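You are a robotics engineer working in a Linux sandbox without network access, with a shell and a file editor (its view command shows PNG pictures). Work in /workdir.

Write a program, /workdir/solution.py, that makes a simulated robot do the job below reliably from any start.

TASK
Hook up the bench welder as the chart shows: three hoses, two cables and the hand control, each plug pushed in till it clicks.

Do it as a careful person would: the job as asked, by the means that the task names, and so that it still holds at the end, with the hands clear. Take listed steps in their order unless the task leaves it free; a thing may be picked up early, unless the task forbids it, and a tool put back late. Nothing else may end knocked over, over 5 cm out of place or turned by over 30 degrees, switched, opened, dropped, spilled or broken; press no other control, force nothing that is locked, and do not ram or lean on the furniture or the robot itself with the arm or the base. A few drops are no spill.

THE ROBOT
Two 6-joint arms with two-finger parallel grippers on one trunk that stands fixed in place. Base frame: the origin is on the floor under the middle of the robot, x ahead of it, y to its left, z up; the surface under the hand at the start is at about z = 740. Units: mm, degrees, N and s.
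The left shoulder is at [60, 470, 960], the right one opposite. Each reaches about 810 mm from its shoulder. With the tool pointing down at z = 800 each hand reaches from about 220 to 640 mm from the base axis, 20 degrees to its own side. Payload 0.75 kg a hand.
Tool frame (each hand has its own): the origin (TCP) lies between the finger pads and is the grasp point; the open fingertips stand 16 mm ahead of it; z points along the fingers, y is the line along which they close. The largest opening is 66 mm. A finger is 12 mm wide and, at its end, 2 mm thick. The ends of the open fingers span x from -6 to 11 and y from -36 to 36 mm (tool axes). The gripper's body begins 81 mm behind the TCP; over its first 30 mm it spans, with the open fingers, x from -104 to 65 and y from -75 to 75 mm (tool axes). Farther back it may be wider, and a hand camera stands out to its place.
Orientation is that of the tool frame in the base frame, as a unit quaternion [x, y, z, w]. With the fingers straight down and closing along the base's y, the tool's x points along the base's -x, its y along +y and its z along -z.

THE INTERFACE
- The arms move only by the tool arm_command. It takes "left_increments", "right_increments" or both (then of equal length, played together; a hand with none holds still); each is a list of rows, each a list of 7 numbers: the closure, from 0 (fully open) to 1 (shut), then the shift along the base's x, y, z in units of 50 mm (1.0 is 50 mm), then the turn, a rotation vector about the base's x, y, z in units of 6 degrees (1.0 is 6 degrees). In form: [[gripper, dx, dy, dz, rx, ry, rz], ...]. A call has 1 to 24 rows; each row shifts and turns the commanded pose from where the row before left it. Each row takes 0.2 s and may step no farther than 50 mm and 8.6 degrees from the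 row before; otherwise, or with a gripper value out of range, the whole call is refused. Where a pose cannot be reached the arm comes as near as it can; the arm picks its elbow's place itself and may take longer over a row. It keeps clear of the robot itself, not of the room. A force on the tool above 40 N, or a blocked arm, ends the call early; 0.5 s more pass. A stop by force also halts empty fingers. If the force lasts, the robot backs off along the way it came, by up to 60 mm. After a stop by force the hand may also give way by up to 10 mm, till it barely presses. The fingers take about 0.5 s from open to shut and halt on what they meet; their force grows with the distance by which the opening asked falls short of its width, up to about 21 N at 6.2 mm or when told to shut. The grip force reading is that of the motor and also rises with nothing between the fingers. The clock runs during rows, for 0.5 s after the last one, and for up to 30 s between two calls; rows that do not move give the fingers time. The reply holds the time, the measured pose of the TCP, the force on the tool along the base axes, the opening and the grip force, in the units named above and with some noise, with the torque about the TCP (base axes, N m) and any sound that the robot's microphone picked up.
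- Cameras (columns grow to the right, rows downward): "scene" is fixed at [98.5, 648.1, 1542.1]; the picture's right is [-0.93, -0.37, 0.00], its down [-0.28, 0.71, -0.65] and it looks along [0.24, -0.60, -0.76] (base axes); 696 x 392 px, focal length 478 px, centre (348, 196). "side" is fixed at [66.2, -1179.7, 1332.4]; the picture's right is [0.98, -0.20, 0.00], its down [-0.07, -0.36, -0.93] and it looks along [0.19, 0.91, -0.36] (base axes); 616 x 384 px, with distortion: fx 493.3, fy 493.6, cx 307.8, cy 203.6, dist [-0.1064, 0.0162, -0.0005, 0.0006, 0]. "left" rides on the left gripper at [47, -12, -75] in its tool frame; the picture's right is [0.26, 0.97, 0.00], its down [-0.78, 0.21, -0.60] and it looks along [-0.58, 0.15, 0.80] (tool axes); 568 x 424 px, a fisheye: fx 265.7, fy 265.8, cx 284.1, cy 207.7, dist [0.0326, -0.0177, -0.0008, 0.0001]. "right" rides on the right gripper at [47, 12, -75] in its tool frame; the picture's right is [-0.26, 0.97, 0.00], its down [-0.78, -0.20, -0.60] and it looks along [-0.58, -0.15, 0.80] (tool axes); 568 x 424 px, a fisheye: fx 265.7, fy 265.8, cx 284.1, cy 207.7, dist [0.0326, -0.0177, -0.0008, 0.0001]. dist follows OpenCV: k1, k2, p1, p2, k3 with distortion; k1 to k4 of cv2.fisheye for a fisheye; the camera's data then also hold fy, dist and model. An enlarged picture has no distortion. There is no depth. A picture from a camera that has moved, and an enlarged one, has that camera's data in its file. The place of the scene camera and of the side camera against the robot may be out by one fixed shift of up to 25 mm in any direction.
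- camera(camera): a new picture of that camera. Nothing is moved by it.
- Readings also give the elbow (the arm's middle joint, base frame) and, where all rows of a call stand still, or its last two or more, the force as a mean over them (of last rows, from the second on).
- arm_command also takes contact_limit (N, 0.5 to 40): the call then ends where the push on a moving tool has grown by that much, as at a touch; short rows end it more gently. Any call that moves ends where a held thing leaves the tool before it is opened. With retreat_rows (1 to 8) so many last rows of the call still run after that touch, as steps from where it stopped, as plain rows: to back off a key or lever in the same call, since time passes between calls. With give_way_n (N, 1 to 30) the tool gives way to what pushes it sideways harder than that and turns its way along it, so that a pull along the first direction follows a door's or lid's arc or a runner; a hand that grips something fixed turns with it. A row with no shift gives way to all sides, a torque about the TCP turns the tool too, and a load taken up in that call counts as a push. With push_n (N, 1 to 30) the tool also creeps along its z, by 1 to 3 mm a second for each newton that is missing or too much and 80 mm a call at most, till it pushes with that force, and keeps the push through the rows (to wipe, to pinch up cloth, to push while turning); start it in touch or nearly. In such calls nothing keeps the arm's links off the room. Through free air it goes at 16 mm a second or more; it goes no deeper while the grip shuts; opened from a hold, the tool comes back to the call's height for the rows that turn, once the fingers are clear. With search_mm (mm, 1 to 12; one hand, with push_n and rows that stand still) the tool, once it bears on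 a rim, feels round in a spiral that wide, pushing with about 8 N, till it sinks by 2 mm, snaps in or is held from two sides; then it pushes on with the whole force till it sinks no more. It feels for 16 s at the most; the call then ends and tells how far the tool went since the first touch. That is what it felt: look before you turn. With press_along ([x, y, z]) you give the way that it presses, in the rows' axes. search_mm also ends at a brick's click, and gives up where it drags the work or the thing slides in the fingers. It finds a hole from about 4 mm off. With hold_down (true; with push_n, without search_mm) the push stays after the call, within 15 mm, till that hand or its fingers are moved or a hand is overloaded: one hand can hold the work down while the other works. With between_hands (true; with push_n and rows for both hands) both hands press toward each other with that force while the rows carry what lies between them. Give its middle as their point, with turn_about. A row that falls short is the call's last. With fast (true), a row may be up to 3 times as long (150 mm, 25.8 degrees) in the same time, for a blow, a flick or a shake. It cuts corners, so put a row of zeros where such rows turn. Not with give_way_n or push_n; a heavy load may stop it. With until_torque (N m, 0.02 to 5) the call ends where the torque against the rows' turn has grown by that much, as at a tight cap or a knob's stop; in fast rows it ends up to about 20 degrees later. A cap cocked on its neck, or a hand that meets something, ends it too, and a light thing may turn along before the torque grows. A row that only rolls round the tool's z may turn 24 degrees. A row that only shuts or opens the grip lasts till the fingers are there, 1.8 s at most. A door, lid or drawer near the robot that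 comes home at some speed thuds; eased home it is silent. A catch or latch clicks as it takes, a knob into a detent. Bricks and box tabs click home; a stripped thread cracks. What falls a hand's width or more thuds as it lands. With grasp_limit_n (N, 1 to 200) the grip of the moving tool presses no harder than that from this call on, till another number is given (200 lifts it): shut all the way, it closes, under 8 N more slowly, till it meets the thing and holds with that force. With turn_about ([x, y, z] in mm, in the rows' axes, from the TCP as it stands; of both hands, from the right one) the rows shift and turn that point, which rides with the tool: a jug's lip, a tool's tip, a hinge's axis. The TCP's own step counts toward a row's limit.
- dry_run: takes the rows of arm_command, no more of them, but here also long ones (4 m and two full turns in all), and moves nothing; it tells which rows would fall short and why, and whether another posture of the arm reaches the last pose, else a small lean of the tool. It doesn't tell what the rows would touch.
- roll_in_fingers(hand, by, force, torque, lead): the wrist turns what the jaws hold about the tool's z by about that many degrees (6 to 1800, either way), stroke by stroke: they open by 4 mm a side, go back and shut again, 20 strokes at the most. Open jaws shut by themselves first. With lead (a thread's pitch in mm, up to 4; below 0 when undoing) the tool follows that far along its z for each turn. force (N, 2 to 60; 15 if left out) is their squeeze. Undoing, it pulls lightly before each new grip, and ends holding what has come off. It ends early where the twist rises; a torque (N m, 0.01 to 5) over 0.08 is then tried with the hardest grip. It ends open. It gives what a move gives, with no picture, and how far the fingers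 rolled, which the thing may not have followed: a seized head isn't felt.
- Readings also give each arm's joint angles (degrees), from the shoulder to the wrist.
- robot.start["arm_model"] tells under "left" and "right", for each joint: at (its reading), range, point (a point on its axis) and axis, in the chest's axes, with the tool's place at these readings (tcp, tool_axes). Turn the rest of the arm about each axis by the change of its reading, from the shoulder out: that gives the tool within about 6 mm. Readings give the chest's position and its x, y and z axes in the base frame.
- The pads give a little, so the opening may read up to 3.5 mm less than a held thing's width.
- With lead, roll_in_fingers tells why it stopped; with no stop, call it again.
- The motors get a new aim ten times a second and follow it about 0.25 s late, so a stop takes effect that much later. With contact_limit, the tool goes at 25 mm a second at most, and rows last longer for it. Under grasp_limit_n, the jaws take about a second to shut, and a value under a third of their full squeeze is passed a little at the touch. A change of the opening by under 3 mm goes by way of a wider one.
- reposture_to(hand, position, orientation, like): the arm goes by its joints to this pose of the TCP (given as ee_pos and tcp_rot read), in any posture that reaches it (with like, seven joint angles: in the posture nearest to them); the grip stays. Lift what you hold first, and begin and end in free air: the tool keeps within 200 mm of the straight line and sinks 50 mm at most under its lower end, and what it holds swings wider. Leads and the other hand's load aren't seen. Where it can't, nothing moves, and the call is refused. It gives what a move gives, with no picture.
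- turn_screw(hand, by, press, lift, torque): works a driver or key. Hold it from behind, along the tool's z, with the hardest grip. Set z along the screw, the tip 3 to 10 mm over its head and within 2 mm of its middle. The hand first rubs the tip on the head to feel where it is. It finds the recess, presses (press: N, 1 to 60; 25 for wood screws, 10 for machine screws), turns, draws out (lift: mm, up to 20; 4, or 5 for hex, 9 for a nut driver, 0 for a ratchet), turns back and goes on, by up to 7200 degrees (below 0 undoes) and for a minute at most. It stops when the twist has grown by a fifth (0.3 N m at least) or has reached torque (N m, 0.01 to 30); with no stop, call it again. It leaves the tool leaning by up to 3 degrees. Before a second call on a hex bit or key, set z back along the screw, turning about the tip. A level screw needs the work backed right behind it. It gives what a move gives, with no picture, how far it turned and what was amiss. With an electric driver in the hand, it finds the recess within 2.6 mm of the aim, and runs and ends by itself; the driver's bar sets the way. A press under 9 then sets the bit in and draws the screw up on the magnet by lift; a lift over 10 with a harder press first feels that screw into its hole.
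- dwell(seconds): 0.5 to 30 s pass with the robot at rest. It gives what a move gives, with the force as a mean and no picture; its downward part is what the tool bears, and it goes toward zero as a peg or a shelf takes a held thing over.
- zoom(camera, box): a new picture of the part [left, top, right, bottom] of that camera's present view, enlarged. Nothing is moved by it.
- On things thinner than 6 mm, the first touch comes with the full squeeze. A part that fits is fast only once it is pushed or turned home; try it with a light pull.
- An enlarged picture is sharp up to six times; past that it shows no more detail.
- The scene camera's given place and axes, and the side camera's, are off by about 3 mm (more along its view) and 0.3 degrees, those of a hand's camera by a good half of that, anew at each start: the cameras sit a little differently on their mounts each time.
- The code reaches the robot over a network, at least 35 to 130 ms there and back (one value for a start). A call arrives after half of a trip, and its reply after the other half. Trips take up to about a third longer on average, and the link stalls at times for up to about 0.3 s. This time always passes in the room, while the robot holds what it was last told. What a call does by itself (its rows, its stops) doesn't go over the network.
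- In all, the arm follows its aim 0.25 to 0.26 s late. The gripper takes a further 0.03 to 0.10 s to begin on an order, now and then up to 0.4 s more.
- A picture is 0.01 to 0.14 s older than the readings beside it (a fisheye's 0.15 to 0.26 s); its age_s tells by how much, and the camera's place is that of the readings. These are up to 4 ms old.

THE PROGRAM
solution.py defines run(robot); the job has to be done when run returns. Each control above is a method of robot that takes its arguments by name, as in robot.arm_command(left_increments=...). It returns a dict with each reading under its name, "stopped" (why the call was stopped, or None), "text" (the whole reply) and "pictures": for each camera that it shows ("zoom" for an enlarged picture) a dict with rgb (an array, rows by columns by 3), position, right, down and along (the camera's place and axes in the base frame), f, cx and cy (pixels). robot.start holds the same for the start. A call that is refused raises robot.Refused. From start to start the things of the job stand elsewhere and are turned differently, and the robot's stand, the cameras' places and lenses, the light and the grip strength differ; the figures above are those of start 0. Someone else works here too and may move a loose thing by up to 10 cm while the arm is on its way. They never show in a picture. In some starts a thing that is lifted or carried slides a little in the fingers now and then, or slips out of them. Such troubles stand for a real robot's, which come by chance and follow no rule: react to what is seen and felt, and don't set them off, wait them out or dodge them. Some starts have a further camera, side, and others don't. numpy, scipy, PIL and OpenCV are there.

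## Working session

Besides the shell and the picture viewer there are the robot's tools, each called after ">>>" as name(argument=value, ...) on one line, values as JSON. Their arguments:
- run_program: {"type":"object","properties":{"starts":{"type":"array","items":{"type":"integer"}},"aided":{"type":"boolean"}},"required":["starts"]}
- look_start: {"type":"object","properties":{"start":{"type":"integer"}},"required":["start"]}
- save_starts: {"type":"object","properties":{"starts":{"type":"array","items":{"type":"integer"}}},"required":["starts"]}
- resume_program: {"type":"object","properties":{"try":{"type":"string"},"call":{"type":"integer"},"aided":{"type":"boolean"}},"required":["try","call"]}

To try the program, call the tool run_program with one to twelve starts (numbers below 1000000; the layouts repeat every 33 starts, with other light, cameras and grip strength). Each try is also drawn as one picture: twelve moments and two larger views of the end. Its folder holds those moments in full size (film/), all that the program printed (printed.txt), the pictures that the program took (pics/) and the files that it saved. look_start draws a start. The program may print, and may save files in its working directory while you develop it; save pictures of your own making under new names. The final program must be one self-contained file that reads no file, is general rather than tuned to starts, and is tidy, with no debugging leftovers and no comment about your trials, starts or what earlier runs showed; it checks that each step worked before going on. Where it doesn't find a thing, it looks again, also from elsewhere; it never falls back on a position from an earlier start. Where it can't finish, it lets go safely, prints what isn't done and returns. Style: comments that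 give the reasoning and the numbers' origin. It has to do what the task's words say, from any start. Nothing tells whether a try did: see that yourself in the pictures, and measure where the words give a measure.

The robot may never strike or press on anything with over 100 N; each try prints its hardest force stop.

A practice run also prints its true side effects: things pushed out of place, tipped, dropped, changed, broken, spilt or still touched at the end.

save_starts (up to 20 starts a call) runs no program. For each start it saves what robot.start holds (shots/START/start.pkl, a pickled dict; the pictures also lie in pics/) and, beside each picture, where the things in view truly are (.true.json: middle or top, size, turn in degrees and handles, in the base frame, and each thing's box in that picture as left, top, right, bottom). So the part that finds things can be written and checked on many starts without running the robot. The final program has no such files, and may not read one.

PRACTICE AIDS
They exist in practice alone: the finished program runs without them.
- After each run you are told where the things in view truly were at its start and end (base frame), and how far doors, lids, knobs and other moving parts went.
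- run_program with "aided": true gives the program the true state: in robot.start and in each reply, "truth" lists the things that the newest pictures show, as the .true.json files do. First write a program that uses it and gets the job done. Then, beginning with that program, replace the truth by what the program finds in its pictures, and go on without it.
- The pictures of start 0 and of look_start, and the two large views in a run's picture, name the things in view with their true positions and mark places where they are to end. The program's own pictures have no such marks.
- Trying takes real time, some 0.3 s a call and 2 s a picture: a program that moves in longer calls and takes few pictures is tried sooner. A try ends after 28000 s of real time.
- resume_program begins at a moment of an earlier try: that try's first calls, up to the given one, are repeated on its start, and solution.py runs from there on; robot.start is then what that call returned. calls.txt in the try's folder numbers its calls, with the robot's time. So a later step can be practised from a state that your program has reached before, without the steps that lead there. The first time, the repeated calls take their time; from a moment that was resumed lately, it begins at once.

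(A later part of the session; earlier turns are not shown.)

```bash
cd /workdir && cat src/i_job.py
```

```text
# ---------------------------------------------------------------------------
# The job.
# ---------------------------------------------------------------------------
# The chart, in the task's order: hoses, cables, hand control.  Each lead's left socket comes first.
# Blue goes before red, whose loop passes round it.
CHART = [
    ('blue', [('water cooler', 'SUPPLY'), ('torch block', 'COLD')]),
    ('red', [('water cooler', 'RETURN'), ('torch block', 'HOT')]),
    ('green', [('torch block', 'GAS'), ('welder', 'GAS')]),
    ('black', [('torch block', 'POWER'), ('welder', 'MINUS')]),
    ('yellow', [('welder', 'PLUS'), ('earth block', 'WORK')]),
    ('grey', [('welder', 'REMOTE')]),
]
# The short leads, whose loops stand out stiffly once both plugs are in, and the long lead beside each.
NEIGHBOUR = {'blue': 'red', 'green': 'black', 'yellow': 'grey'}
CRUISE = 850.0            # at this height of the TCP the fingers pass over plugs that are in
WIDE_OPEN = 56.0
MIRROR = {hand: np.array([1.0, -SENSE[hand], 1.0]) for hand in HANDS}
# Views of the panels: the TCP's place and the tool's yaw and roll for the left hand, mirrored for the right.
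# They lean and turn by turns, which tells the joints' offsets apart.
SURVEY = [(340, 470, 875, 0, 0), (340, 400, 885, -18, 8), (340, 270, 880, 12, -8),
          (340, 170, 890, -15, 8), (340, 70, 870, 8, 0), (340, 30, 885, -22, -8)]
SECOND_SURVEY = [(320, 560, 880, 0, 0), (360, 440, 870, 10, 0), (320, 330, 870, 0, 0),
                 (360, 220, 880, -5, 0), (320, 120, 875, 0, 0), (330, 0, 880, -10, 0)]


def strain(q):
    """0 for an easy posture, growing towards a joint's end, a straight wrist or a straight elbow."""
    if joint_margin(q) < 4 or not 27 < q[2] < FOLDED:
        return np.inf
    return (max(0, 15 - joint_margin(q)) + 3 * max(0, 16 + q[4]) + max(0, abs(q[3]) - 135)
            + 2 * max(0, 50 - q[2]))


def hand_outline(opening):
    """The outermost points of a hand in the tool's axes: along the fingers' flanks, then rails, bracket, camera."""
    y = opening / 2
    half = np.vstack([np.linspace((-6, y + 3, 16), (-12, y + 26, -45), 9), (-18, y + 34, -63), (-25, y + 42, -81),
                      (-104, 22, -95), (-104, 7, -95), (65, 30, -81)])
    return np.vstack([half, half * [1, -1, 1]])


def grasp_place(shape, front, axis, behind=0.0):
    """The TCP far enough back for the hand to clear the panel when the plug is home, or yet farther behind,
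    and so high that the fingertips are level with the plug's underside."""
    return front - (14 + shape.body / 4 + behind) * axis + (FINGER_DROP - shape.radius) * UP


class End:
    """One plug of a lead and the socket that it belongs in."""

    def __init__(self, colour, socket):
        self.colour, self.shape, self.socket = colour, SHAPES[colour], socket
        self.seen = None              # where it was last seen on the table
        self.clicked = self.done = False
        self.pops = 0                 # how many latches had been heard to let go when it clicked
        self.tries = 0
        self.trouble = 'a socket of this lead was not found'


class Job:
    def __init__(self, robot):
        self.robot = robot
        self.arms = {hand: Arm(robot, hand) for hand in HANDS}
        self.bench = Bench(list(self.arms.values()))
        self.busy = None              # the arm that is away from its rest
        self.carried = None           # the end that it holds, where that lay, and the pictures of the table there
        self.leads = {colour: [End(colour, self.bench.socket(*names)) for names in sockets]
                      for colour, sockets in CHART}

    def loose(self, colour):
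        return [end for end in self.leads.get(colour, []) if not end.done]

    def pops(self):
        return sum(arm.heard('pop') for arm in self.arms.values())

    # -- getting about ------------------------------------------------------
    def rest_joints(self, arm):
        return arm.joints_for(MIRROR[arm.hand] * [320, 400, 905], tool_axes(0, 56))

    def use(self, hand):
        """Sends the other arm to rest at its own side."""
        if self.busy and self.busy.hand != hand:
            self.travel(self.busy, self.rest_joints(self.busy))
        self.busy = self.arms.get(hand)
        return self.busy

    def travel(self, arm, q, speed=40.0):
        """To the readings q, over the plugs that are in and well short of the panels."""
        ends = [forward(arm.hand, joints)[0] for joints in (arm.q, q)]
        path = []
        if np.linalg.norm((ends[1] - ends[0])[:2]) > 40:          # false too where q is out of reach (nan)
            low, high = sorted(end[1] for end in ends)
            near = [s.place[0] for s in self.bench.sockets() if low - 90 < s.place[1] < high + 90]
            limit = min(near, default=np.inf) - 80
            path = [bring_tcp(arm.hand, joints, np.array([min(x, limit), y, max(z, CRUISE)]))
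                    for joints, (x, y, z) in zip((arm.q, q), ends)]
        arm.follow(path + [q], speed, still=2)

    def hover(self, arm, q, opening=WIDE_OPEN):
        """Travels to q for a picture.  Open fingers hide little; on the way they are no wider than there."""
        if arm.opening > opening + 1.5:
            arm.grip(opening)
        self.travel(arm, q)
        if arm.opening < opening - 1.5:
            arm.grip(opening)

    def gap(self, place, axes, opening):
        """How near a hand in this pose comes to a unit."""
        return self.bench.clearance(place + hand_outline(opening) @ axes.T).min()

    def cost(self, arm, place, axes, opening):
        """How awkward a pose is: for the joints, and for coming within 5 mm of a unit."""
        gap = self.gap(place, axes, opening)
        return strain(arm.joints_for(place, axes)) + (6 * max(0, 5 - gap) if gap > -1 else np.inf)

    # -- looking ------------------------------------------------------------
    def unfold(self, arm):
        """From the start, high over the table, to rest with the fingers leaning forward."""
        arm.follow([inverse(arm.hand, MIRROR[arm.hand] * [300, 400, 1050], tool_axes(0, 0), 1)], 40.0)
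        arm.reposture(self.rest_joints(arm))

    def sight_panels(self, hand, place, yaw, roll):
        """One view of the survey."""
        arm, side = self.use(hand), -SENSE[hand]
        self.travel(arm, arm.joints_for(MIRROR[hand] * place, tool_axes(side * yaw, 54, side * roll)))
        ahead = (arm.where() + 170 * heading(side * yaw)) * [1, 1, 0] + SOCKET_HEIGHT * UP
        self.bench.note(arm, arm.picture(box_round(ahead, [65, 105, 35])))

    def survey(self):
        """Each hand looks along the panels from its own side to the middle; again, if a unit is missing."""
        for arm in reversed(self.arms.values()):
            self.attempt(self.unfold, arm)
        for views in (SURVEY, SECOND_SURVEY):
            for hand in HANDS:
                for *place, yaw, roll in views:
                    self.attempt(self.sight_panels, hand, place, yaw, roll)
            trace('bench', [(u.pose) for u in self.bench.units.values()], [(a.offset, a.mount_error) for a in self.arms.values()])  #DEV
            if all(u.pose is not None for u in self.bench.units.values()):
                break

    def on_table(self, points):
        """Which points lie on the open table: past the robot's stand and short of the units."""
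        last = max(socket.place[0] for socket in self.bench.sockets())
        return (points[:, 0] > 205) & (points[:, 0] < last + 20) & (self.bench.clearance(points) > 6)

    def under_loop(self, colour, points):
        """Which points lie under a short lead's loop, or within a finger's reach of it, once the lead is hooked up."""
        left, right = ((points - end.socket.place) @ plug_axes(end.socket.inward) for end in self.leads[colour])
        return (left[..., 1] < 28) & (right[..., 1] > -28) & (np.maximum(left[..., 0], right[..., 0]) > -125)

    def look(self, spot, yaw):
        """A picture of the table round a spot, from about 200 mm; None if no arm can take it."""
        spot = np.array([max(spot[0], 335), spot[1], TABLE])       # from farther back the robot's stand is in the way
        options = []
        for arm in self.arms.values():
            for swing in (0, -15, 15, -30, 30):
                place = (spot - 60 * heading(yaw + swing)) * [1, 1, 0] + (CRUISE + 8) * UP
                for pitch in (36, 44, 52):
                    axes = tool_axes(yaw + swing, pitch)
                    # Best from straight behind and steeply, by the hand on that side or the one already at work.
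                    cost = abs(swing) + pitch + 0.2 * SENSE[arm.hand] * spot[1] - 15 * (arm is self.busy)
                    cost += self.cost(arm, place, axes, WIDE_OPEN + 10)
                    options.append((cost, arm.hand, arm.joints_for(place, axes)))
        cost, hand, q = min(options, key=lambda option: option[0])
        if np.isinf(cost):
            return None
        arm = self.use(hand)
        self.hover(arm, q)
        return arm.picture(box_round(spot, [80, 100, 10]))

    def seek(self, end):
        """Looks for the loose plugs of the end's lead.  Returns their poses, the end's own first, and the pictures."""
        socket = end.socket
        loose = [end] + [other for other in self.loose(end.colour) if other is not end]
        yaw = yaw_of(socket.inward)
        # First where each was last seen, or before its socket; then ever farther to the sides.
        spots = [e.socket.place - 100 * e.socket.inward if e.seen is None else e.seen - 30 * socket.inward
                 for e in loose]
        spots += [socket.place + rot_z(yaw) @ [-back, aside, 0]
                  for aside in (0, 120, -120, 240, -240) for back in (200, 100)]
        finds, views = [], []
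        for spot in spots:
            view = self.look(spot, yaw + (0, 15, -15)[end.tries % 3])
            if view:
                views.append(view)
                finds = distinct(finds + plugs_in(view, end.colour, self.on_table), end.shape)
            plugs = [(front, axis) for front, axis, merit in finds[:len(loose)] if merit > 0]
            if len(plugs) == len(loose) or (plugs and len(views) > 4):
                break
        # For want of a sure one, the likeliest gets a close look.
        plugs = plugs or [find[:2] for find in finds[:1]]
        if plugs and len(loose) == 2:
            # Each plug goes to the socket on its own side, so that the lead doesn't cross itself.
            away = loose[1].socket.place - socket.place
            plugs.sort(key=lambda plug: plug[0] @ away)
            if len(plugs) == 2 or (plugs[0][0] - socket.place) @ away > away @ away / 2:
                loose[1].seen = plugs[-1][0]
                plugs = plugs if len(plugs) == 2 else []
        if not plugs:
            raise Setback('the plug was not found')
        end.seen = plugs[0][0]
        return plugs, views

    def in_the_way(self, end, plugs, views):
        """The pose of a long lead's plug that must be laid aside before a short lead is hooked up, or None.

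        A long lead that lies over the short one would be lifted along and left dangling, and a plug under the
        short one's loop could not be gripped later.  But a lead that lies underneath can't be moved yet."""
        colour = NEIGHBOUR.get(end.colour)
        for view in views if self.loose(colour) else ():
            over, under = crossings(view, colour, end.colour), crossings(view, end.colour, colour)
            for front, axis in plugs:         # a plug's own black sleeve, or a gleam on it, looks like a crossing
                back, aside, _ = ((front - over) @ plug_axes(axis)).T
                over = over[(np.abs(aside) > end.shape.radius + 5) | (back < 0) | (back > end.shape.tail + 9)]
            for front, axis, merit in plugs_in(view, colour, self.on_table, [0]):
                on_top, covered = on_lead(over, front, axis), on_lead(under, front, axis)
                trace('   neighbour', front, 'on top', on_top, 'covered', covered, 'shadow', self.under_loop(end.colour, front))  #DEV
                if merit > 0 and not covered and (on_top or self.under_loop(end.colour, front)):
                    return front, axis
        return None

    def inspect(self, end):
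        """Looks at the end's socket and notes whether it is done.  Returns the pose of a plug that is part way in."""
        socket, shape, inward = end.socket, end.shape, end.socket.inward
        place, axes = socket.place - 56 * inward + 48 * UP, tool_axes(yaw_of(inward), PITCH + 4)
        arm = min(self.arms.values(), key=lambda a: self.cost(a, place, axes, WIDE_OPEN) + 25 * (a is not self.busy))
        self.hover(self.use(arm.hand), arm.joints_for(place, axes))
        view = arm.picture(box_round(socket.place - 15 * inward, [25, 40, 30]))
        holes = [view.place + view.axes @ ring.middle for ring in find_rings(view)]
        empty = any(np.linalg.norm(hole - socket.place) < 15 for hole in holes)
        hole = fit_ring(view, socket.place, inward, [1.5, 2, 2])[0]
        fits = [fit_plug(view, shape, hole - out * inward, inward, [3, 0.7, 1, 1.5, 1 + out / 3]) for out in (0, 7)]
        front, axis, support = max(fits, key=lambda fit: fit[2])
        dev_plug(view, shape, front, axis, support)  #DEV
        # Short of its latch a plug stands out by 4 mm or more.  But seen only 25 degrees off its axis, an error of
        # 2 mm across the picture makes 5 mm along it: so the limit is wider unless a latch was heard to let go.
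        stands_out = support > 0.4 and (hole - front) @ inward > (3.5 if self.pops() > end.pops else 7.0)
        end.done = end.clicked = end.clicked and not empty and not stands_out
        trace('inspect', end.colour, socket.label, (front - hole) @ plug_axes(socket.inward), support, 'hole', hole - socket.place, 'empty', empty, 'DONE' if end.done else 'OPEN')  #DEV
        return None if end.done or empty or support < 0.4 else (front, axis)

    # -- one plug -----------------------------------------------------------
    def grasp_opening(self, end, swing):
        """Wider for a hand that comes askew.  Later tries vary it, in case a finger came down on a neighbour."""
        return 2 * end.shape.radius + (14, 8, 22)[end.tries % 3] + 0.5 * abs(swing)

    def plan_entry(self, arm, end, tip, axes_for):
        """The cost and the roll about the plug's axis that is easiest on the arm."""
        tips = [end.socket.place + depth * end.socket.inward for depth in (-15, end.shape.pin - 3)]
        options = []
        for roll in range(-30, 31, 6):
            axes = axes_for(roll)
            cost = max(self.cost(arm, place - axes @ tip, axes, 2 * end.shape.radius) for place in tips)
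            options.append((cost + 0.8 * abs(roll), roll))
        return min(options)

    def plan_grasp(self, end, front, axis):
        """The hand, by how much it is turned from the plug's heading (shutting turns the plug too), and by how much
        it grips behind the usual place."""
        shape, level = end.shape, plug_axes(heading(yaw_of(axis)))
        tip = (front + shape.pin * axis - grasp_place(shape, front, axis)) @ level @ LEVEL
        # Every other try grips farther back, in case the fingers came too near the plug's front.
        # Only where the units leave no room for that is the lead gripped, 10 to 30 mm behind the sleeve.
        for behind in ((0, 3, 0, 6)[end.tries % 4], *(shape.tail + np.array([-12, -2, 8]))):
            place, options = grasp_place(shape, front, axis, behind), []
            for arm in self.arms.values():
                later = self.plan_entry(arm, end, tip, lambda roll: plug_axes(end.socket.inward) @ rot_x(roll) @ LEVEL)
                for swing in range(-32, 33, 8):
                    axes, opening = tool_axes(yaw_of(axis) + swing, PITCH), self.grasp_opening(end, swing)
                    cost = max(self.cost(arm, stop, axes, opening) for stop in (place, place + 35 * UP - 6 * axis))
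                    options.append((cost + later[0] + 2 * abs(swing) + 5 * (arm is not self.busy), arm.hand, swing))
            cost, hand, swing = min(options)
            trace('plan', cost, hand, swing, behind)  #DEV
            if np.isfinite(cost):
                return hand, swing, behind
        raise Setback('the plug lies out of reach')

    def pick(self, end):
        """Finds the end's plug and takes it, after laying aside a neighbour that is in the way."""
        plugs, views = self.seek(end)
        obstacle = self.in_the_way(end, plugs, views) if end.tries < 2 else None
        if obstacle:
            other = min(self.loose(NEIGHBOUR[end.colour]), key=lambda e: abs(e.socket.place[1] - obstacle[0][1]))
            # It goes to its own socket's side, beyond this lead's plugs.
            way = np.sign(other.socket.place[1] - end.socket.place[1])
            edge = way * max(way * (front - back * axis)[1] for front, axis in plugs for back in (0, 60))
            trace('OVER', other.colour, other.socket.label, obstacle[0], edge, way)  #DEV
            spot = np.array([obstacle[0][0] - 40, way * max(way * edge + 50, way * other.socket.place[1])])
            beside = self.look(spot, yaw_of(other.socket.inward))
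            self.take(other, *obstacle, views + [beside] if beside else views)
            self.lay_down(other.socket.inward, lambda fronts: way * (fronts[:, 1] - edge) > 32)
        hold = self.take(end, *plugs[0], views)
        # The pads must reach down past the plug's middle, or the push would tip it.
        if (hold.front - hold.front[0] * hold.axis)[2] < end.shape.radius - FINGER_DROP - 5.5:
            raise Setback('the fingers came down on something')
        return hold

    def take(self, end, front, axis, views):
        """Takes a plug from the table, after a close look from just above it."""
        shape = end.shape
        hand, swing, behind = self.plan_grasp(end, front, axis)
        arm, opening = self.use(hand), self.grasp_opening(end, swing)
        self.hover(arm, arm.joints_for(grasp_place(shape, front, axis, behind) + 35 * UP - 6 * axis,
                                       tool_axes(yaw_of(axis) + swing, PITCH)), opening)
        view = arm.picture(box_round(front - shape.body / 2 * axis, [30, 34, 8]))
        front, axis, support = fit_lying(view, shape, front, axis, 0.66)
        dev_plug(view, shape, front, axis, support)  #DEV
        trace('   close', end.colour, front, yaw_of(axis), np.degrees(axis[2]), 'support', support)  #DEV
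        # It may have been moved while the arm was on its way.  Later tries ask less: it may be partly hidden.
        if support < max(0.33, 0.5 - 0.05 * end.tries):
            raise Setback('the plug is no longer where it lay')
        end.seen = front
        place, yaw = grasp_place(shape, front, axis, behind), yaw_of(axis) + swing
        # Where another lead tips the plug, the hand leans with it as far as there is room.
        tilts = np.linspace(np.clip(0.7 * np.degrees(axis[2]), -16, 3), 0, 5)
        leans = [tool_axes(yaw, PITCH + tilt) for tilt in tilts]
        axes = next((axes for axes in leans if self.gap(place, axes, opening) > 7), leans[-1])
        for height in (18, 6):
            arm.nudge(place + height * UP, axes)
        arm.nudge(place - 1.5 * UP, axes, 4.0, free=False)        # the fingertips feel for the table
        trace('touch', arm.where() - place, arm.force)  #DEV
        arm.relax()
        if arm.where()[2] > place[2] + shape.radius:
            raise Setback('the fingers came down on something')
        arm.grip(0)
        hold, by_lead = Hold(arm, shape, front, axis), behind > shape.body / 2
        trace('shut', arm.where() - place, arm.force, arm.opening, hold.front)  #DEV
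        hold.feel(by_lead)
        self.carried = end, front, views
        arm.nudge(place + 25 * UP - 12 * axis, axes, free=False)
        if by_lead:
            # The lead would spring back if it were bent anew, so the plug keeps its heading.
            self.lay_down(heading(yaw), behind=behind)
            raise Setback('the plug lies too near a unit')
        return hold

    def lay_down(self, axis, allowed=lambda fronts: True, behind=0.0):
        """Lays the held plug down along a level axis, where it and the start of its lead find bare table."""
        arm, (end, home, views) = self.busy, self.carried
        shape, level, axes = end.shape, plug_axes(axis), tool_axes(yaw_of(axis), PITCH)
        shifts = np.mgrid[-90:61:15, -150:151:10, 0:1].reshape(3, -1).T
        fronts = home * [1, 1, 0] + (TABLE + shape.radius) * UP + shifts @ level.T
        patch = np.mgrid[-130:26:4, -24:25:3, 0:1].reshape(3, -1).T @ level.T
        # A lead across the patch covers 4 % of it, and so counts as much as 200 mm of way.
        costs = (5000 * clutter(views, end.colour, fronts[:, None] + patch).mean(1)
                 + np.linalg.norm(shifts, axis=1) + 0.5 * np.abs(fronts[:, 1] - end.socket.place[1]))
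        costs += 400 * sum(self.under_loop(c, fronts) for c in NEIGHBOUR if c in self.leads and c != end.colour)
        costs += 1000 * ~(allowed(fronts) & (self.bench.clearance(fronts) > 55) & (fronts[:, 0] > 340))
        front = min((fronts[k] for k in np.argsort(costs)[:60]),
                    key=lambda front: self.cost(arm, grasp_place(shape, front, axis, behind), axes, WIDE_OPEN) > 40)
        place = grasp_place(shape, front, axis, behind)
        trace('lay down', home, front, np.sort(costs)[:3])  #DEV
        self.travel(arm, arm.joints_for(place + 22 * UP, axes), 25.0)
        arm.nudge(place + 2 * UP, axes, 6.0, free=False)
        end.seen = front
        self.let_go(arm)

    def pull_out(self, end, front, axis):
        """Takes a plug that is only part way in from its socket, with a fresh grip."""
        arm, shape, inward = self.busy, end.shape, end.socket.inward
        axes, place = plug_axes(axis) @ LEVEL, grasp_place(shape, front, axis)
        arm.grip(2 * shape.radius + 14)
        for away in (25, 8, 0):
            arm.nudge(place - away * axes[:, 2], axes)
        arm.grip(0)
        hold = Hold(arm, shape, front, axis)
        hold.feel()
        self.carried = end, end.socket.place - 75 * inward, []
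        arm.nudge(place - (shape.pin + 15) * inward, axes, 5.0, free=False)
        return hold

    def let_go(self, arm):
        """Opens a little, so as to touch no neighbour, and draws back along the fingers."""
        arm.relax()
        arm.grip(arm.opening + 13)
        self.carried = None
        p, r = arm.pose()
        arm.nudge(p - 45 * r[:, 2], r, 15.0, free=False)

    def plug_in(self, end, hold):
        """Carries a held plug to its socket, pushes it home and lets go."""
        arm = hold.arm
        roll = self.plan_entry(arm, end, hold.tip, lambda roll: hold.axes_for(end.socket, roll))[1]
        entry = Entry(hold, end.socket, roll)
        # Held a little low and to the camera's side, the plug stands against the white panel and the ring shows whole.
        self.travel(arm, entry.joints(-18, 9 * SENSE[arm.hand], -10), 25.0)
        if not entry.sight([2.5, 1.5, 2.5, 1.5, 4], [3, 4, 4]):
            raise Setback('the socket does not show')
        entry.enter()
        entry.push()
        end.clicked, end.pops = True, self.pops()
        self.let_go(arm)

    def connect(self, end):
        """One try at one plug."""
        trace('=====', end.colour, end.socket.label, 'try', end.tries, end.socket.place)  #DEV
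        part_way = self.inspect(end) if end.tries else None
        if not end.done:
            self.plug_in(end, self.pull_out(end, *part_way) if part_way else self.pick(end))
            self.inspect(end)

    # -- the whole job ------------------------------------------------------
    def back_off(self, tried):
        """After a setback: lays down what is still held and gets the hand into the open.
        If the hand was held back on the way, it next goes straight down, and after that just lets go."""
        arm = self.busy
        if self.carried and not self.carried[0].clicked and arm.opening > 3 and tried < 2:
            arm.relax()
            p, r = arm.pose()
            if not tried:
                arm.nudge(p - 30 * (r @ LEVEL.T)[:, 0], r, 6.0, free=False)       # the pin comes out of its hole
                return self.lay_down(self.carried[0].socket.inward)
            arm.nudge(np.r_[p[:2], TABLE + FINGER_DROP + 3], r, 6.0, free=False)
        if arm and (self.carried or arm.where()[2] < CRUISE - 5):
            self.let_go(arm)

    def attempt(self, step, *arguments):
        """Runs a step.  If it fails, makes the hand safe and returns the reason."""
        troubles = Setback, self.robot.Refused, np.linalg.LinAlgError
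        try:
            step(*arguments)
            return None
        except troubles as trouble:
            trace('SETBACK', trouble)  #DEV
            reason = str(trouble)
        for tried in range(5):
            try:
                self.back_off(tried)
                break
            except troubles as trouble:  #DEV
                trace('SETBACK in recovery', trouble)  #DEV
            except troubles:
                continue
        return reason

    def run(self):
        every_end = [end for lead in self.leads.values() for end in lead]
        self.survey()
        self.leads = {colour: lead for colour, lead in self.leads.items()
                      if all(end.socket.unit.pose is not None for end in lead)}
        ends = [end for end in every_end if end.colour in self.leads]
        # Work on one plug can clear the way for another, or loosen it.  So the two ends of a lead take turns,
        # and there are several rounds, each ending with a look at all the plugs.
        for tries in (4, 7, 10):
            for colour in self.leads:
                while any(end.tries < tries for end in self.loose(colour)):
                    end = min(self.loose(colour), key=lambda end: end.tries)
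                    end.trouble = self.attempt(self.connect, end) or 'the plug does not stay in'
                    end.tries += 1
            for end in sorted(ends, key=lambda end: end.socket.place[1]):
                self.attempt(self.inspect, end)
            if all(end.done for end in ends):
                break
        self.attempt(self.use, None)
        for end in every_end:
            if not end.done:
                print(f'Not done: the {end.colour} plug is not in {end.socket}: {end.trouble}.')
        if all(end.done for end in every_end):
            print('All eleven plugs have clicked and are still in.')


def run(robot):
    Job(robot).run()
```

```bash
cd /workdir && cat src/a_kin.py src/b_arm.py src/c_view.py
```

```text
"""Hooks up the bench welder as its chart shows: three hoses, two cables and the hand control.

1. Both hand cameras look along the four units.  The sockets' rings tell where these stand, and also by how much
   the arms' readings are out.
2. Each plug is found on the table by its colour and outline, and gripped from above and behind.
3. In front of its socket, plug and ring are measured in one picture.  The pin is set into the hole and pushed
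   till the microphone hears the latch click.
4. Each socket is looked at after that, and all again at the end.  A plug that is not in is tried anew.

Lengths are in mm, angles in degrees and forces in N; places are in the base frame unless it says otherwise.
"""
import copy

import cv2
import numpy as np
from scipy.spatial.transform import Rotation

# ---------------------------------------------------------------------------
# Kinematics.  The lengths and ranges are those of the robot's arm_model.
# ---------------------------------------------------------------------------
HANDS = ('left', 'right')
SENSE = {'left': -1.0, 'right': 1.0}      # the arms' roll joints turn in mirrored senses
SHOULDER = {'left': np.array([60.0, 470.0, 960.0]), 'right': np.array([60.0, -470.0, 960.0])}
UPPER_ARM = np.array([59.5, 0.0, 300.0])
FOREARM = 300.0
WRIST_TO_TCP = 199.7
JOINT_LOW = np.array([-175.0, -104.0, 2.0, -175.0, -105.0, -175.0])
JOINT_HIGH = np.array([175.0, 70.0, 178.0, 175.0, 126.0, 175.0])
FOLDED = 170.0            # with the elbow bent some 3 degrees more, the hand meets its own shoulder
STAND = 282.0, 815.0      # with the TCP nearer and lower than this, the hand's camera meets the robot's stand
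UP = np.array([0.0, 0.0, 1.0])
TCP = np.zeros(3)         # as a point of the tool


def rot_x(deg):
    c, s = np.cos(np.radians(deg)), np.sin(np.radians(deg))
    return np.array([[1, 0, 0], [0, c, -s], [0, s, c]])


def rot_y(deg):
    c, s = np.cos(np.radians(deg)), np.sin(np.radians(deg))
    return np.array([[c, 0, s], [0, 1, 0], [-s, 0, c]])


def rot_z(deg):
    c, s = np.cos(np.radians(deg)), np.sin(np.radians(deg))
    return np.array([[c, -s, 0], [s, c, 0], [0, 0, 1]])


def turn(rotvec_deg):
    return cv2.Rodrigues(np.radians(np.asarray(rotvec_deg, float)))[0]


def turn_between(r_from, r_to):
    return Rotation.from_matrix(r_to @ r_from.T).as_rotvec(degrees=True)


def unit(v):
    return v / np.linalg.norm(v, axis=-1, keepdims=True)


def heading(yaw):
    return rot_z(yaw)[:, 0]


def yaw_of(v):
    return np.degrees(np.arctan2(v[1], v[0]))


def tool_axes(yaw, pitch, roll=0.0):
    """Fingers down, then leaned forward by pitch, rolled about the heading, turned by yaw.

    The hand camera then rides on the near side and looks ahead past the fingers."""
    return rot_z(yaw) @ rot_x(roll) @ rot_y(-pitch) @ np.diag([-1.0, 1.0, -1.0])


def forward(hand, q):
    """The TCP's place and axes for six joint angles."""
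    s = SENSE[hand]
    r = rot_z(s * q[0]) @ rot_y(q[1])
    p = SHOULDER[hand] + r @ UPPER_ARM
    r = r @ rot_y(q[2])
    p = p + FOREARM * r[:, 2]
    r = r @ rot_z(s * q[3]) @ rot_y(q[4]) @ rot_z(s * q[5])
    return p + WRIST_TO_TCP * r[:, 2], r


def place_wrist(hand, wrist):
    """The three big joints that bring the wrist's centre to a point (nan out of reach)."""
    w = wrist - SHOULDER[hand]
    out, span = np.hypot(w[0], w[1]), np.linalg.norm(w)
    upper = np.linalg.norm(UPPER_ARM)
    crank = np.degrees(np.arctan2(UPPER_ARM[0], UPPER_ARM[2]))
    if not abs(upper - FOREARM) < span < upper + FOREARM:
        return np.full(3, np.nan)
    elbow = np.degrees(np.arccos((span ** 2 - upper ** 2 - FOREARM ** 2) / (2 * upper * FOREARM)))
    lift = np.degrees(np.arccos((span ** 2 + upper ** 2 - FOREARM ** 2) / (2 * upper * span)))
    return np.array([SENSE[hand] * yaw_of(w), np.degrees(np.arctan2(out, w[2])) - lift - crank, elbow + crank])


def inverse(hand, p, r, bend=-1.0):
    """Joint angles for a pose.  bend is the sign of the wrist's pitch joint: -1 (hand bent up
    from the forearm) covers all the work at the bench within the joints' ranges."""
    s = SENSE[hand]
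    big = place_wrist(hand, p - WRIST_TO_TCP * r[:, 2])
    m = (rot_z(s * big[0]) @ rot_y(big[1] + big[2])).T @ r
    wrist = np.degrees([s * np.arctan2(bend * m[1, 2], bend * m[0, 2]), bend * np.arccos(np.clip(m[2, 2], -1, 1)),
                        s * np.arctan2(bend * m[2, 1], -bend * m[2, 0])])
    return np.r_[big, wrist]


def point_slopes(hand, q, point, joints=6):
    """How a point of the tool moves for each degree of each of the first so many joints."""
    p, r = forward(hand, q)
    poses = [forward(hand, q + step) for step in 0.01 * np.eye(6)[:joints]]
    return np.array([(p2 - p + (r2 - r) @ point) / 0.01 for p2, r2 in poses])


def bring_tcp(hand, q, goal):
    """q with its three big joints changed so that the TCP lies at goal."""
    q = np.array(q, float)
    for _ in range(8):
        miss = goal - forward(hand, q)[0]
        if np.linalg.norm(miss) < 0.01:
            break
        q[:3] += np.clip(np.linalg.lstsq(point_slopes(hand, q, TCP, 3).T, miss, rcond=None)[0], -15, 15)
    return q


def joint_margin(q):
    """Degrees to the nearest end of a joint's range (-inf out of reach)."""
    return np.min(np.minimum(q - JOINT_LOW, JOINT_HIGH - q)) if np.isfinite(q).all() else -np.inf


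# ---------------------------------------------------------------------------
# One arm.  Its joints are soft and stick, so each trails its command by
#     lag = sag + (way it last turned) * play.
# Both terms are learnt from every move (a Kalman filter for each joint) and are
# added to the next command.  The readings are the motors': the true angles are
# the readings plus an offset that the cameras find (see Bench).
# ---------------------------------------------------------------------------
FULL_OPENING = 66.0
AIM_SCATTER = np.array([0.14, 0.13, 0.12, 0.5, 0.2, 0.5])      # how unevenly each joint comes to rest
GIVE = np.array([0.8, 0.21, 0.2, 0.9, 0.4, 1.0])               # degrees that each joint yields per N m


class Setback(Exception):
    """A step didn't work out; the plug in hand is tried anew."""


class Arm:
    def __init__(self, robot, hand):
        self.robot, self.hand = robot, hand
        self.offset = np.zeros(6)
        self.closure = 0.0
        self.sounds = []
        self.way = np.zeros(6)
        # Sag and play to begin with: gravity loads the shoulder and the elbow, which also stick the most.
        self.lag = np.array([[0.0, 0.17], [-0.7, 0.5], [-0.3, 0.4], [0.0, 0.35], [0.0, 0.25], [0.0, 0.25]])
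        self.lag_cov = np.tile(np.diag([0.4 ** 2, 0.08 ** 2]), (6, 1, 1))
        self.read(robot.start)
        self.aim = self.q.copy()
        first = robot.start['pictures'][hand]
        p, r = forward(hand, self.q)
        axes = Rotation.from_matrix(np.c_[first['right'], first['down'], first['along']]).as_matrix()
        self.mount = r.T @ (first['position'] - p), r.T @ axes
        self.mount_error = np.zeros(6)
        self.lens = first['f'], np.array([first['cx'], first['cy']]), np.array(first['rgb'].shape[1::-1])

    def read(self, reply):
        """Takes the readings; the TCP's place is finer than the rounded angles, so it refines them."""
        hand = self.hand
        angles = np.delete(np.array(reply[hand + '_joint angles'], float), 2)
        self.q = bring_tcp(hand, angles, np.array(reply[hand + '_ee_pos'], float))
        self.opening = reply[hand + '_opening']
        self.force = np.array(reply.get(hand + '_mean force', reply[hand + '_contact_force']))  #DEV
        self.stopped = bool(reply['stopped']) or any('out of reach' in key for key in reply)      # either ends a call
        if reply.get('heard'):
            self.sounds.append(str(reply['heard']))

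    def heard(self, sound):
        """How often a sound came while this arm was at work: a latch snaps as it takes and pops as it lets go."""
        return sum(sound in heard for heard in self.sounds)

    def pose(self):
        """The TCP's true place and axes, as well as they are known."""
        return forward(self.hand, self.q + self.offset)

    def where(self, point=TCP):
        p, r = self.pose()
        return p + r @ point

    def camera(self, q):
        """The true place and axes of the hand's camera at the readings q."""
        p, r = forward(self.hand, q + self.offset)
        return p + r @ (self.mount[0] + self.mount_error[:3]), r @ turn(self.mount_error[3:]) @ self.mount[1]

    def fingers(self):
        """The corners of the two wedge-shaped fingers, first the one on the camera's side."""
        p, r = self.pose()
        wedge = np.array([(x, y + self.opening / 2 + 0.5, z) for xs, ys, z in
                          (((-6, 10.5), (0, 3), 16), ((-12, 18), (2, 28), -45)) for x in xs for y in ys])
        return [p + wedge * [1, side * SENSE[self.hand], 1] @ r.T for side in (1, -1)]

    def picture(self, points, masked=2):
        """An enlarged picture that takes in the given points, as far as they lie within 42 degrees of its axis."""
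        place, axes = self.camera(self.q)
        f, centre, size = self.lens
        c = (points - place) @ axes
        pixels = f * np.arctan2(np.hypot(c[:, 0], c[:, 1]), c[:, 2])[:, None] * unit(c[:, :2])
        pixels = np.clip(centre + np.clip(pixels, -195, 195), 0, size)
        low = np.minimum(pixels.min(0), size - 100)
        box = [int(v) for v in (*low, *np.maximum(pixels.max(0), low + 100))]
        view = View(self.robot.zoom(camera=self.hand, box=box)['pictures']['zoom'], place, axes)
        for finger in self.fingers()[:masked]:
            view.cover(finger)
        dev_picture(self, view)  #DEV
        return view

    def play_rows(self, aims, still):
        """Commands a series of joint angles, one row each, and then holds the last for so many rows."""
        aims = list(aims) + [aims[-1]] * still
        while aims:
            rows, (p0, r0) = [], forward(self.hand, self.aim)
            for p, r in (forward(self.hand, aim) for aim in aims[:24]):
                rows.append([self.closure, *map(float, (p - p0) / 50), *map(float, turn_between(r0, r) / 6)])
                p0, r0 = p, r
            self.read(self.robot.arm_command(**{self.hand + '_increments': rows}))
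            if self.stopped:
                # The command is now about the measured pose; what it is off by is learnt as part of the sag.
                self.aim = self.q.copy()
                self.lag_cov[:, 0, 0] += 0.4 ** 2
                raise Setback('the arm was stopped')
            self.aim, aims = aims[:24][-1], aims[24:]

    def aim_for(self, goal, start):
        """The command that brings the joints from start to goal."""
        change = goal - start
        # A joint with next to nothing to do is parked inside its play, where it sticks.
        self.way = np.where(np.abs(change) > 0.4 * AIM_SCATTER, np.sign(change), 0.0)
        return goal + self.lag[:, 0] + self.way * self.lag[:, 1]

    def follow(self, path, speed=10.0, still=1, free=True):
        """Goes through a list of joint readings at speed mm a row; free says that nothing will be touched."""
        if not np.isfinite(path).all():
            raise Setback('the place is out of reach')
        start, aims = self.q.copy(), [self.aim]
        for last, goal in zip([start] + path, path):
            aims += self.line(aims[-1], self.aim_for(goal, last), speed)
        self.play_rows(aims[1:], still)
        if free:
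            self.learn(np.abs(self.q - start).max())

    def relax(self):
        """Stays where it is, but stops pressing."""
        self.follow([self.q], 25.0, free=False)

    def press(self, goal, point, forces):
        """Goes for the readings goal and, at a point of the tool, pushes with each of the forces in turn.

        The waist is four times as soft as the elbow, so merely aiming too deep would push askew
        and jam a pin.  Instead each joint's aim leads by what it yields under its share of the force."""
        levers = point_slopes(self.hand, goal + self.offset, point) / 1000 / np.radians(1)       # in m
        unloaded, aims = self.aim_for(goal, self.q), [self.aim]
        for force in forces:
            aims += self.line(aims[-1], unloaded + GIVE * (levers @ force), 12.0)
        self.play_rows(aims[1:], 2)

    def line(self, q0, q1, speed):
        """Rows from q0 to q1: the wrist's joints turn evenly, which is safe near its singularity."""
        (p0, r0), (p1, r1) = forward(self.hand, q0), forward(self.hand, q1)
        count = int(max(np.linalg.norm(p1 - p0) / speed, np.linalg.norm(turn_between(r0, r1)) / 6,
                        np.abs(q1 - q0).max() / 10)) + 1
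        while True:
            aims = [bring_tcp(self.hand, q0 + t * (q1 - q0), p0 + t * (p1 - p0)) for t in np.arange(1, count) / count]
            aims = [self.clear_of_body(aim) for aim in aims + [q1]]
            # A row may turn by 8.6 degrees at most.
            axes = [r0] + [forward(self.hand, q)[1] for q in aims]
            if max(np.linalg.norm(turn_between(a, b)) for a, b in zip(axes, axes[1:])) < 8 or count > 99:
                return aims
            count += 1 + count // 4

    def clear_of_body(self, q):
        """The nearest aim that the robot will follow: it cuts a call short where the arm would meet its own body."""
        x, y, z = forward(self.hand, q)[0]
        nearest = STAND[0] - max(0, z - STAND[1])
        q = bring_tcp(self.hand, q, np.array([max(x, nearest), y, z]))
        q[2] = min(q[2], FOLDED)
        return q

    def learn(self, travel):
        """Updates sag and play from where the joints came to rest, leaving out any that was held back."""
        self.lag_cov[:, 0, 0] += (0.01 * travel) ** 2 + 0.01 ** 2      # the sag changes with the posture
        self.lag_cov[:, 1, 1] += (0.002 * travel) ** 2
        for i in np.flatnonzero(self.way * (np.abs(self.aim - self.q) < 3)):
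            h = np.array([1.0, self.way[i]])
            gain = self.lag_cov[i] @ h / (h @ self.lag_cov[i] @ h + AIM_SCATTER[i] ** 2)
            self.lag[i] += gain * (self.aim[i] - self.q[i] - h @ self.lag[i])
            self.lag_cov[i] -= np.outer(gain, h @ self.lag_cov[i])
        self.lag[:, 1] = np.clip(self.lag[:, 1], 0.1, 1.2)

    def joints_for(self, goal, axes, point=TCP):
        """The readings at which a point of the tool truly lies at goal."""
        return inverse(self.hand, goal - axes @ point, axes) - self.offset

    def nudge(self, goal, axes, speed=10.0, free=True):
        """Straight to a true pose of the TCP."""
        self.follow([self.joints_for(goal, axes)], speed, free=free)

    def grip(self, opening):
        """Opens or shuts the fingers; three rows and the call's pause give them the time."""
        self.closure = float(np.clip(1 - opening / FULL_OPENING, 0, 1))
        self.play_rows([self.aim], 3)

    def reposture(self, q):
        """To the readings q by the robot's own joint move, which also makes the commanded pose known."""
        p, r = forward(self.hand, q)
        like = [float(a) for a in np.insert(q, 2, 0.0)]
        self.read(self.robot.reposture_to(hand=self.hand, position=p.tolist(), like=like,
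                                          orientation=Rotation.from_matrix(r).as_quat().tolist()))
        self.aim = self.q.copy() if self.stopped else q.copy()

# ---------------------------------------------------------------------------
# Pictures.  Only enlarged ones are used: they are free of distortion.
# ---------------------------------------------------------------------------
SCATTER = np.vstack([np.zeros(5), np.random.default_rng(0).normal(size=(1200, 5))])     # changes of a pose to try


class View:
    """A picture and the place and axes (right, down, along) of the camera that took it."""

    def __init__(self, picture, place, axes):
        self.rgb = np.asarray(picture['rgb'], np.float32)
        self.smooth = cv2.GaussianBlur(self.rgb, (0, 0), 0.7)
        self.f = picture['f']
        self.centre = np.array([picture['cx'], picture['cy']]) - 0.5      # as array indices
        self.place, self.axes = place, axes
        self.covered = np.zeros(self.rgb.shape[:2], np.uint8)
        self.tints = None
        self._slopes = {}

    def within(self, origin, axes):
        """The same picture, with places counted in another frame."""
        view = copy.copy(self)
        view.place, view.axes = (self.place - origin) @ axes, axes.T @ self.axes
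        return view

    def cover(self, points):
        """Masks what lies behind the convex body that has these corners."""
        hull = cv2.convexHull(np.int32(self.project(points).clip(-9999, 9999)))
        cv2.fillConvexPoly(self.covered, hull, 1)
        cv2.polylines(self.covered, [hull], True, 1, 5)

    def project(self, points):
        c = (points - self.place) @ self.axes
        return self.centre + self.f * c[..., :2] / np.maximum(c[..., 2:], 1e-3)

    def rays(self, pixels):
        """Directions in the camera's own axes."""
        return np.concatenate([(pixels - self.centre) / self.f, np.ones(pixels.shape[:-1] + (1,))], -1)

    def shows(self, pixels, margin=2):
        size = np.array(self.rgb.shape[1::-1])
        return ((pixels >= margin) & (pixels <= size - 1 - margin)).all(-1) & (sample(self.covered, pixels) == 0)

    def slopes(self, blur):
        """The gradients of the colours' logarithms, so that edges count alike in shade and light."""
        if blur not in self._slopes:
            smooth = np.log(cv2.GaussianBlur(self.rgb, (0, 0), blur) + 14.0)
            self._slopes[blur] = [cv2.Scharr(smooth, -1, *d) * (2.5 * blur / 32) for d in ((1, 0), (0, 1))]
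        return self._slopes[blur]

    def contrast(self, pixels, normals, blur):
        """The strength of an edge across each normal, less what runs the other way."""
        gx, gy = (sample(g, pixels) for g in self.slopes(blur))
        across = np.linalg.norm(gx * normals[..., :1] + gy * normals[..., 1:], axis=-1)
        along = np.linalg.norm(gy * normals[..., :1] - gx * normals[..., 1:], axis=-1)
        return np.maximum(across - along, 0)


def sample(image, pixels):
    """Interpolated values at any array of pixel places."""
    flat = np.clip(pixels.reshape(-1, 2), -9, 9999).astype(np.float32)
    padded = np.concatenate([flat, np.zeros((-len(flat) % 512, 2), np.float32)]).reshape(-1, 512, 2)
    values = cv2.remap(image, padded, None, cv2.INTER_LINEAR, borderMode=cv2.BORDER_REPLICATE)
    return values.reshape((-1,) + image.shape[2:])[:len(flat)].reshape(pixels.shape[:-1] + image.shape[2:])


def seek_edges(view, pixels, normals, reach, blur):
    """For each pixel, the distance along its normal to the likeliest edge, and that edge's strength."""
    steps = np.linspace(-reach, reach, 25)
    strength = view.contrast(pixels[:, None] + steps[:, None] * normals[:, None], normals[:, None], blur)
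    peak = np.zeros_like(strength, bool)
    peak[:, 1:-1] = (strength[:, 1:-1] >= strength[:, :-2]) & (strength[:, 1:-1] > strength[:, 2:])
    best = np.argmax(peak * np.sqrt(strength) * np.exp(-(steps / reach) ** 2), 1).clip(1, len(steps) - 2)
    rows = np.arange(len(pixels))
    before, at, after = (strength[rows, best + k] for k in (-1, 0, 1))
    shift = np.clip(0.5 * (after - before) / np.maximum(2 * at - before - after, 1e-6), -1, 1)
    return steps[best] + shift * (steps[1] - steps[0]), at * peak[rows, best] * view.shows(pixels)
```

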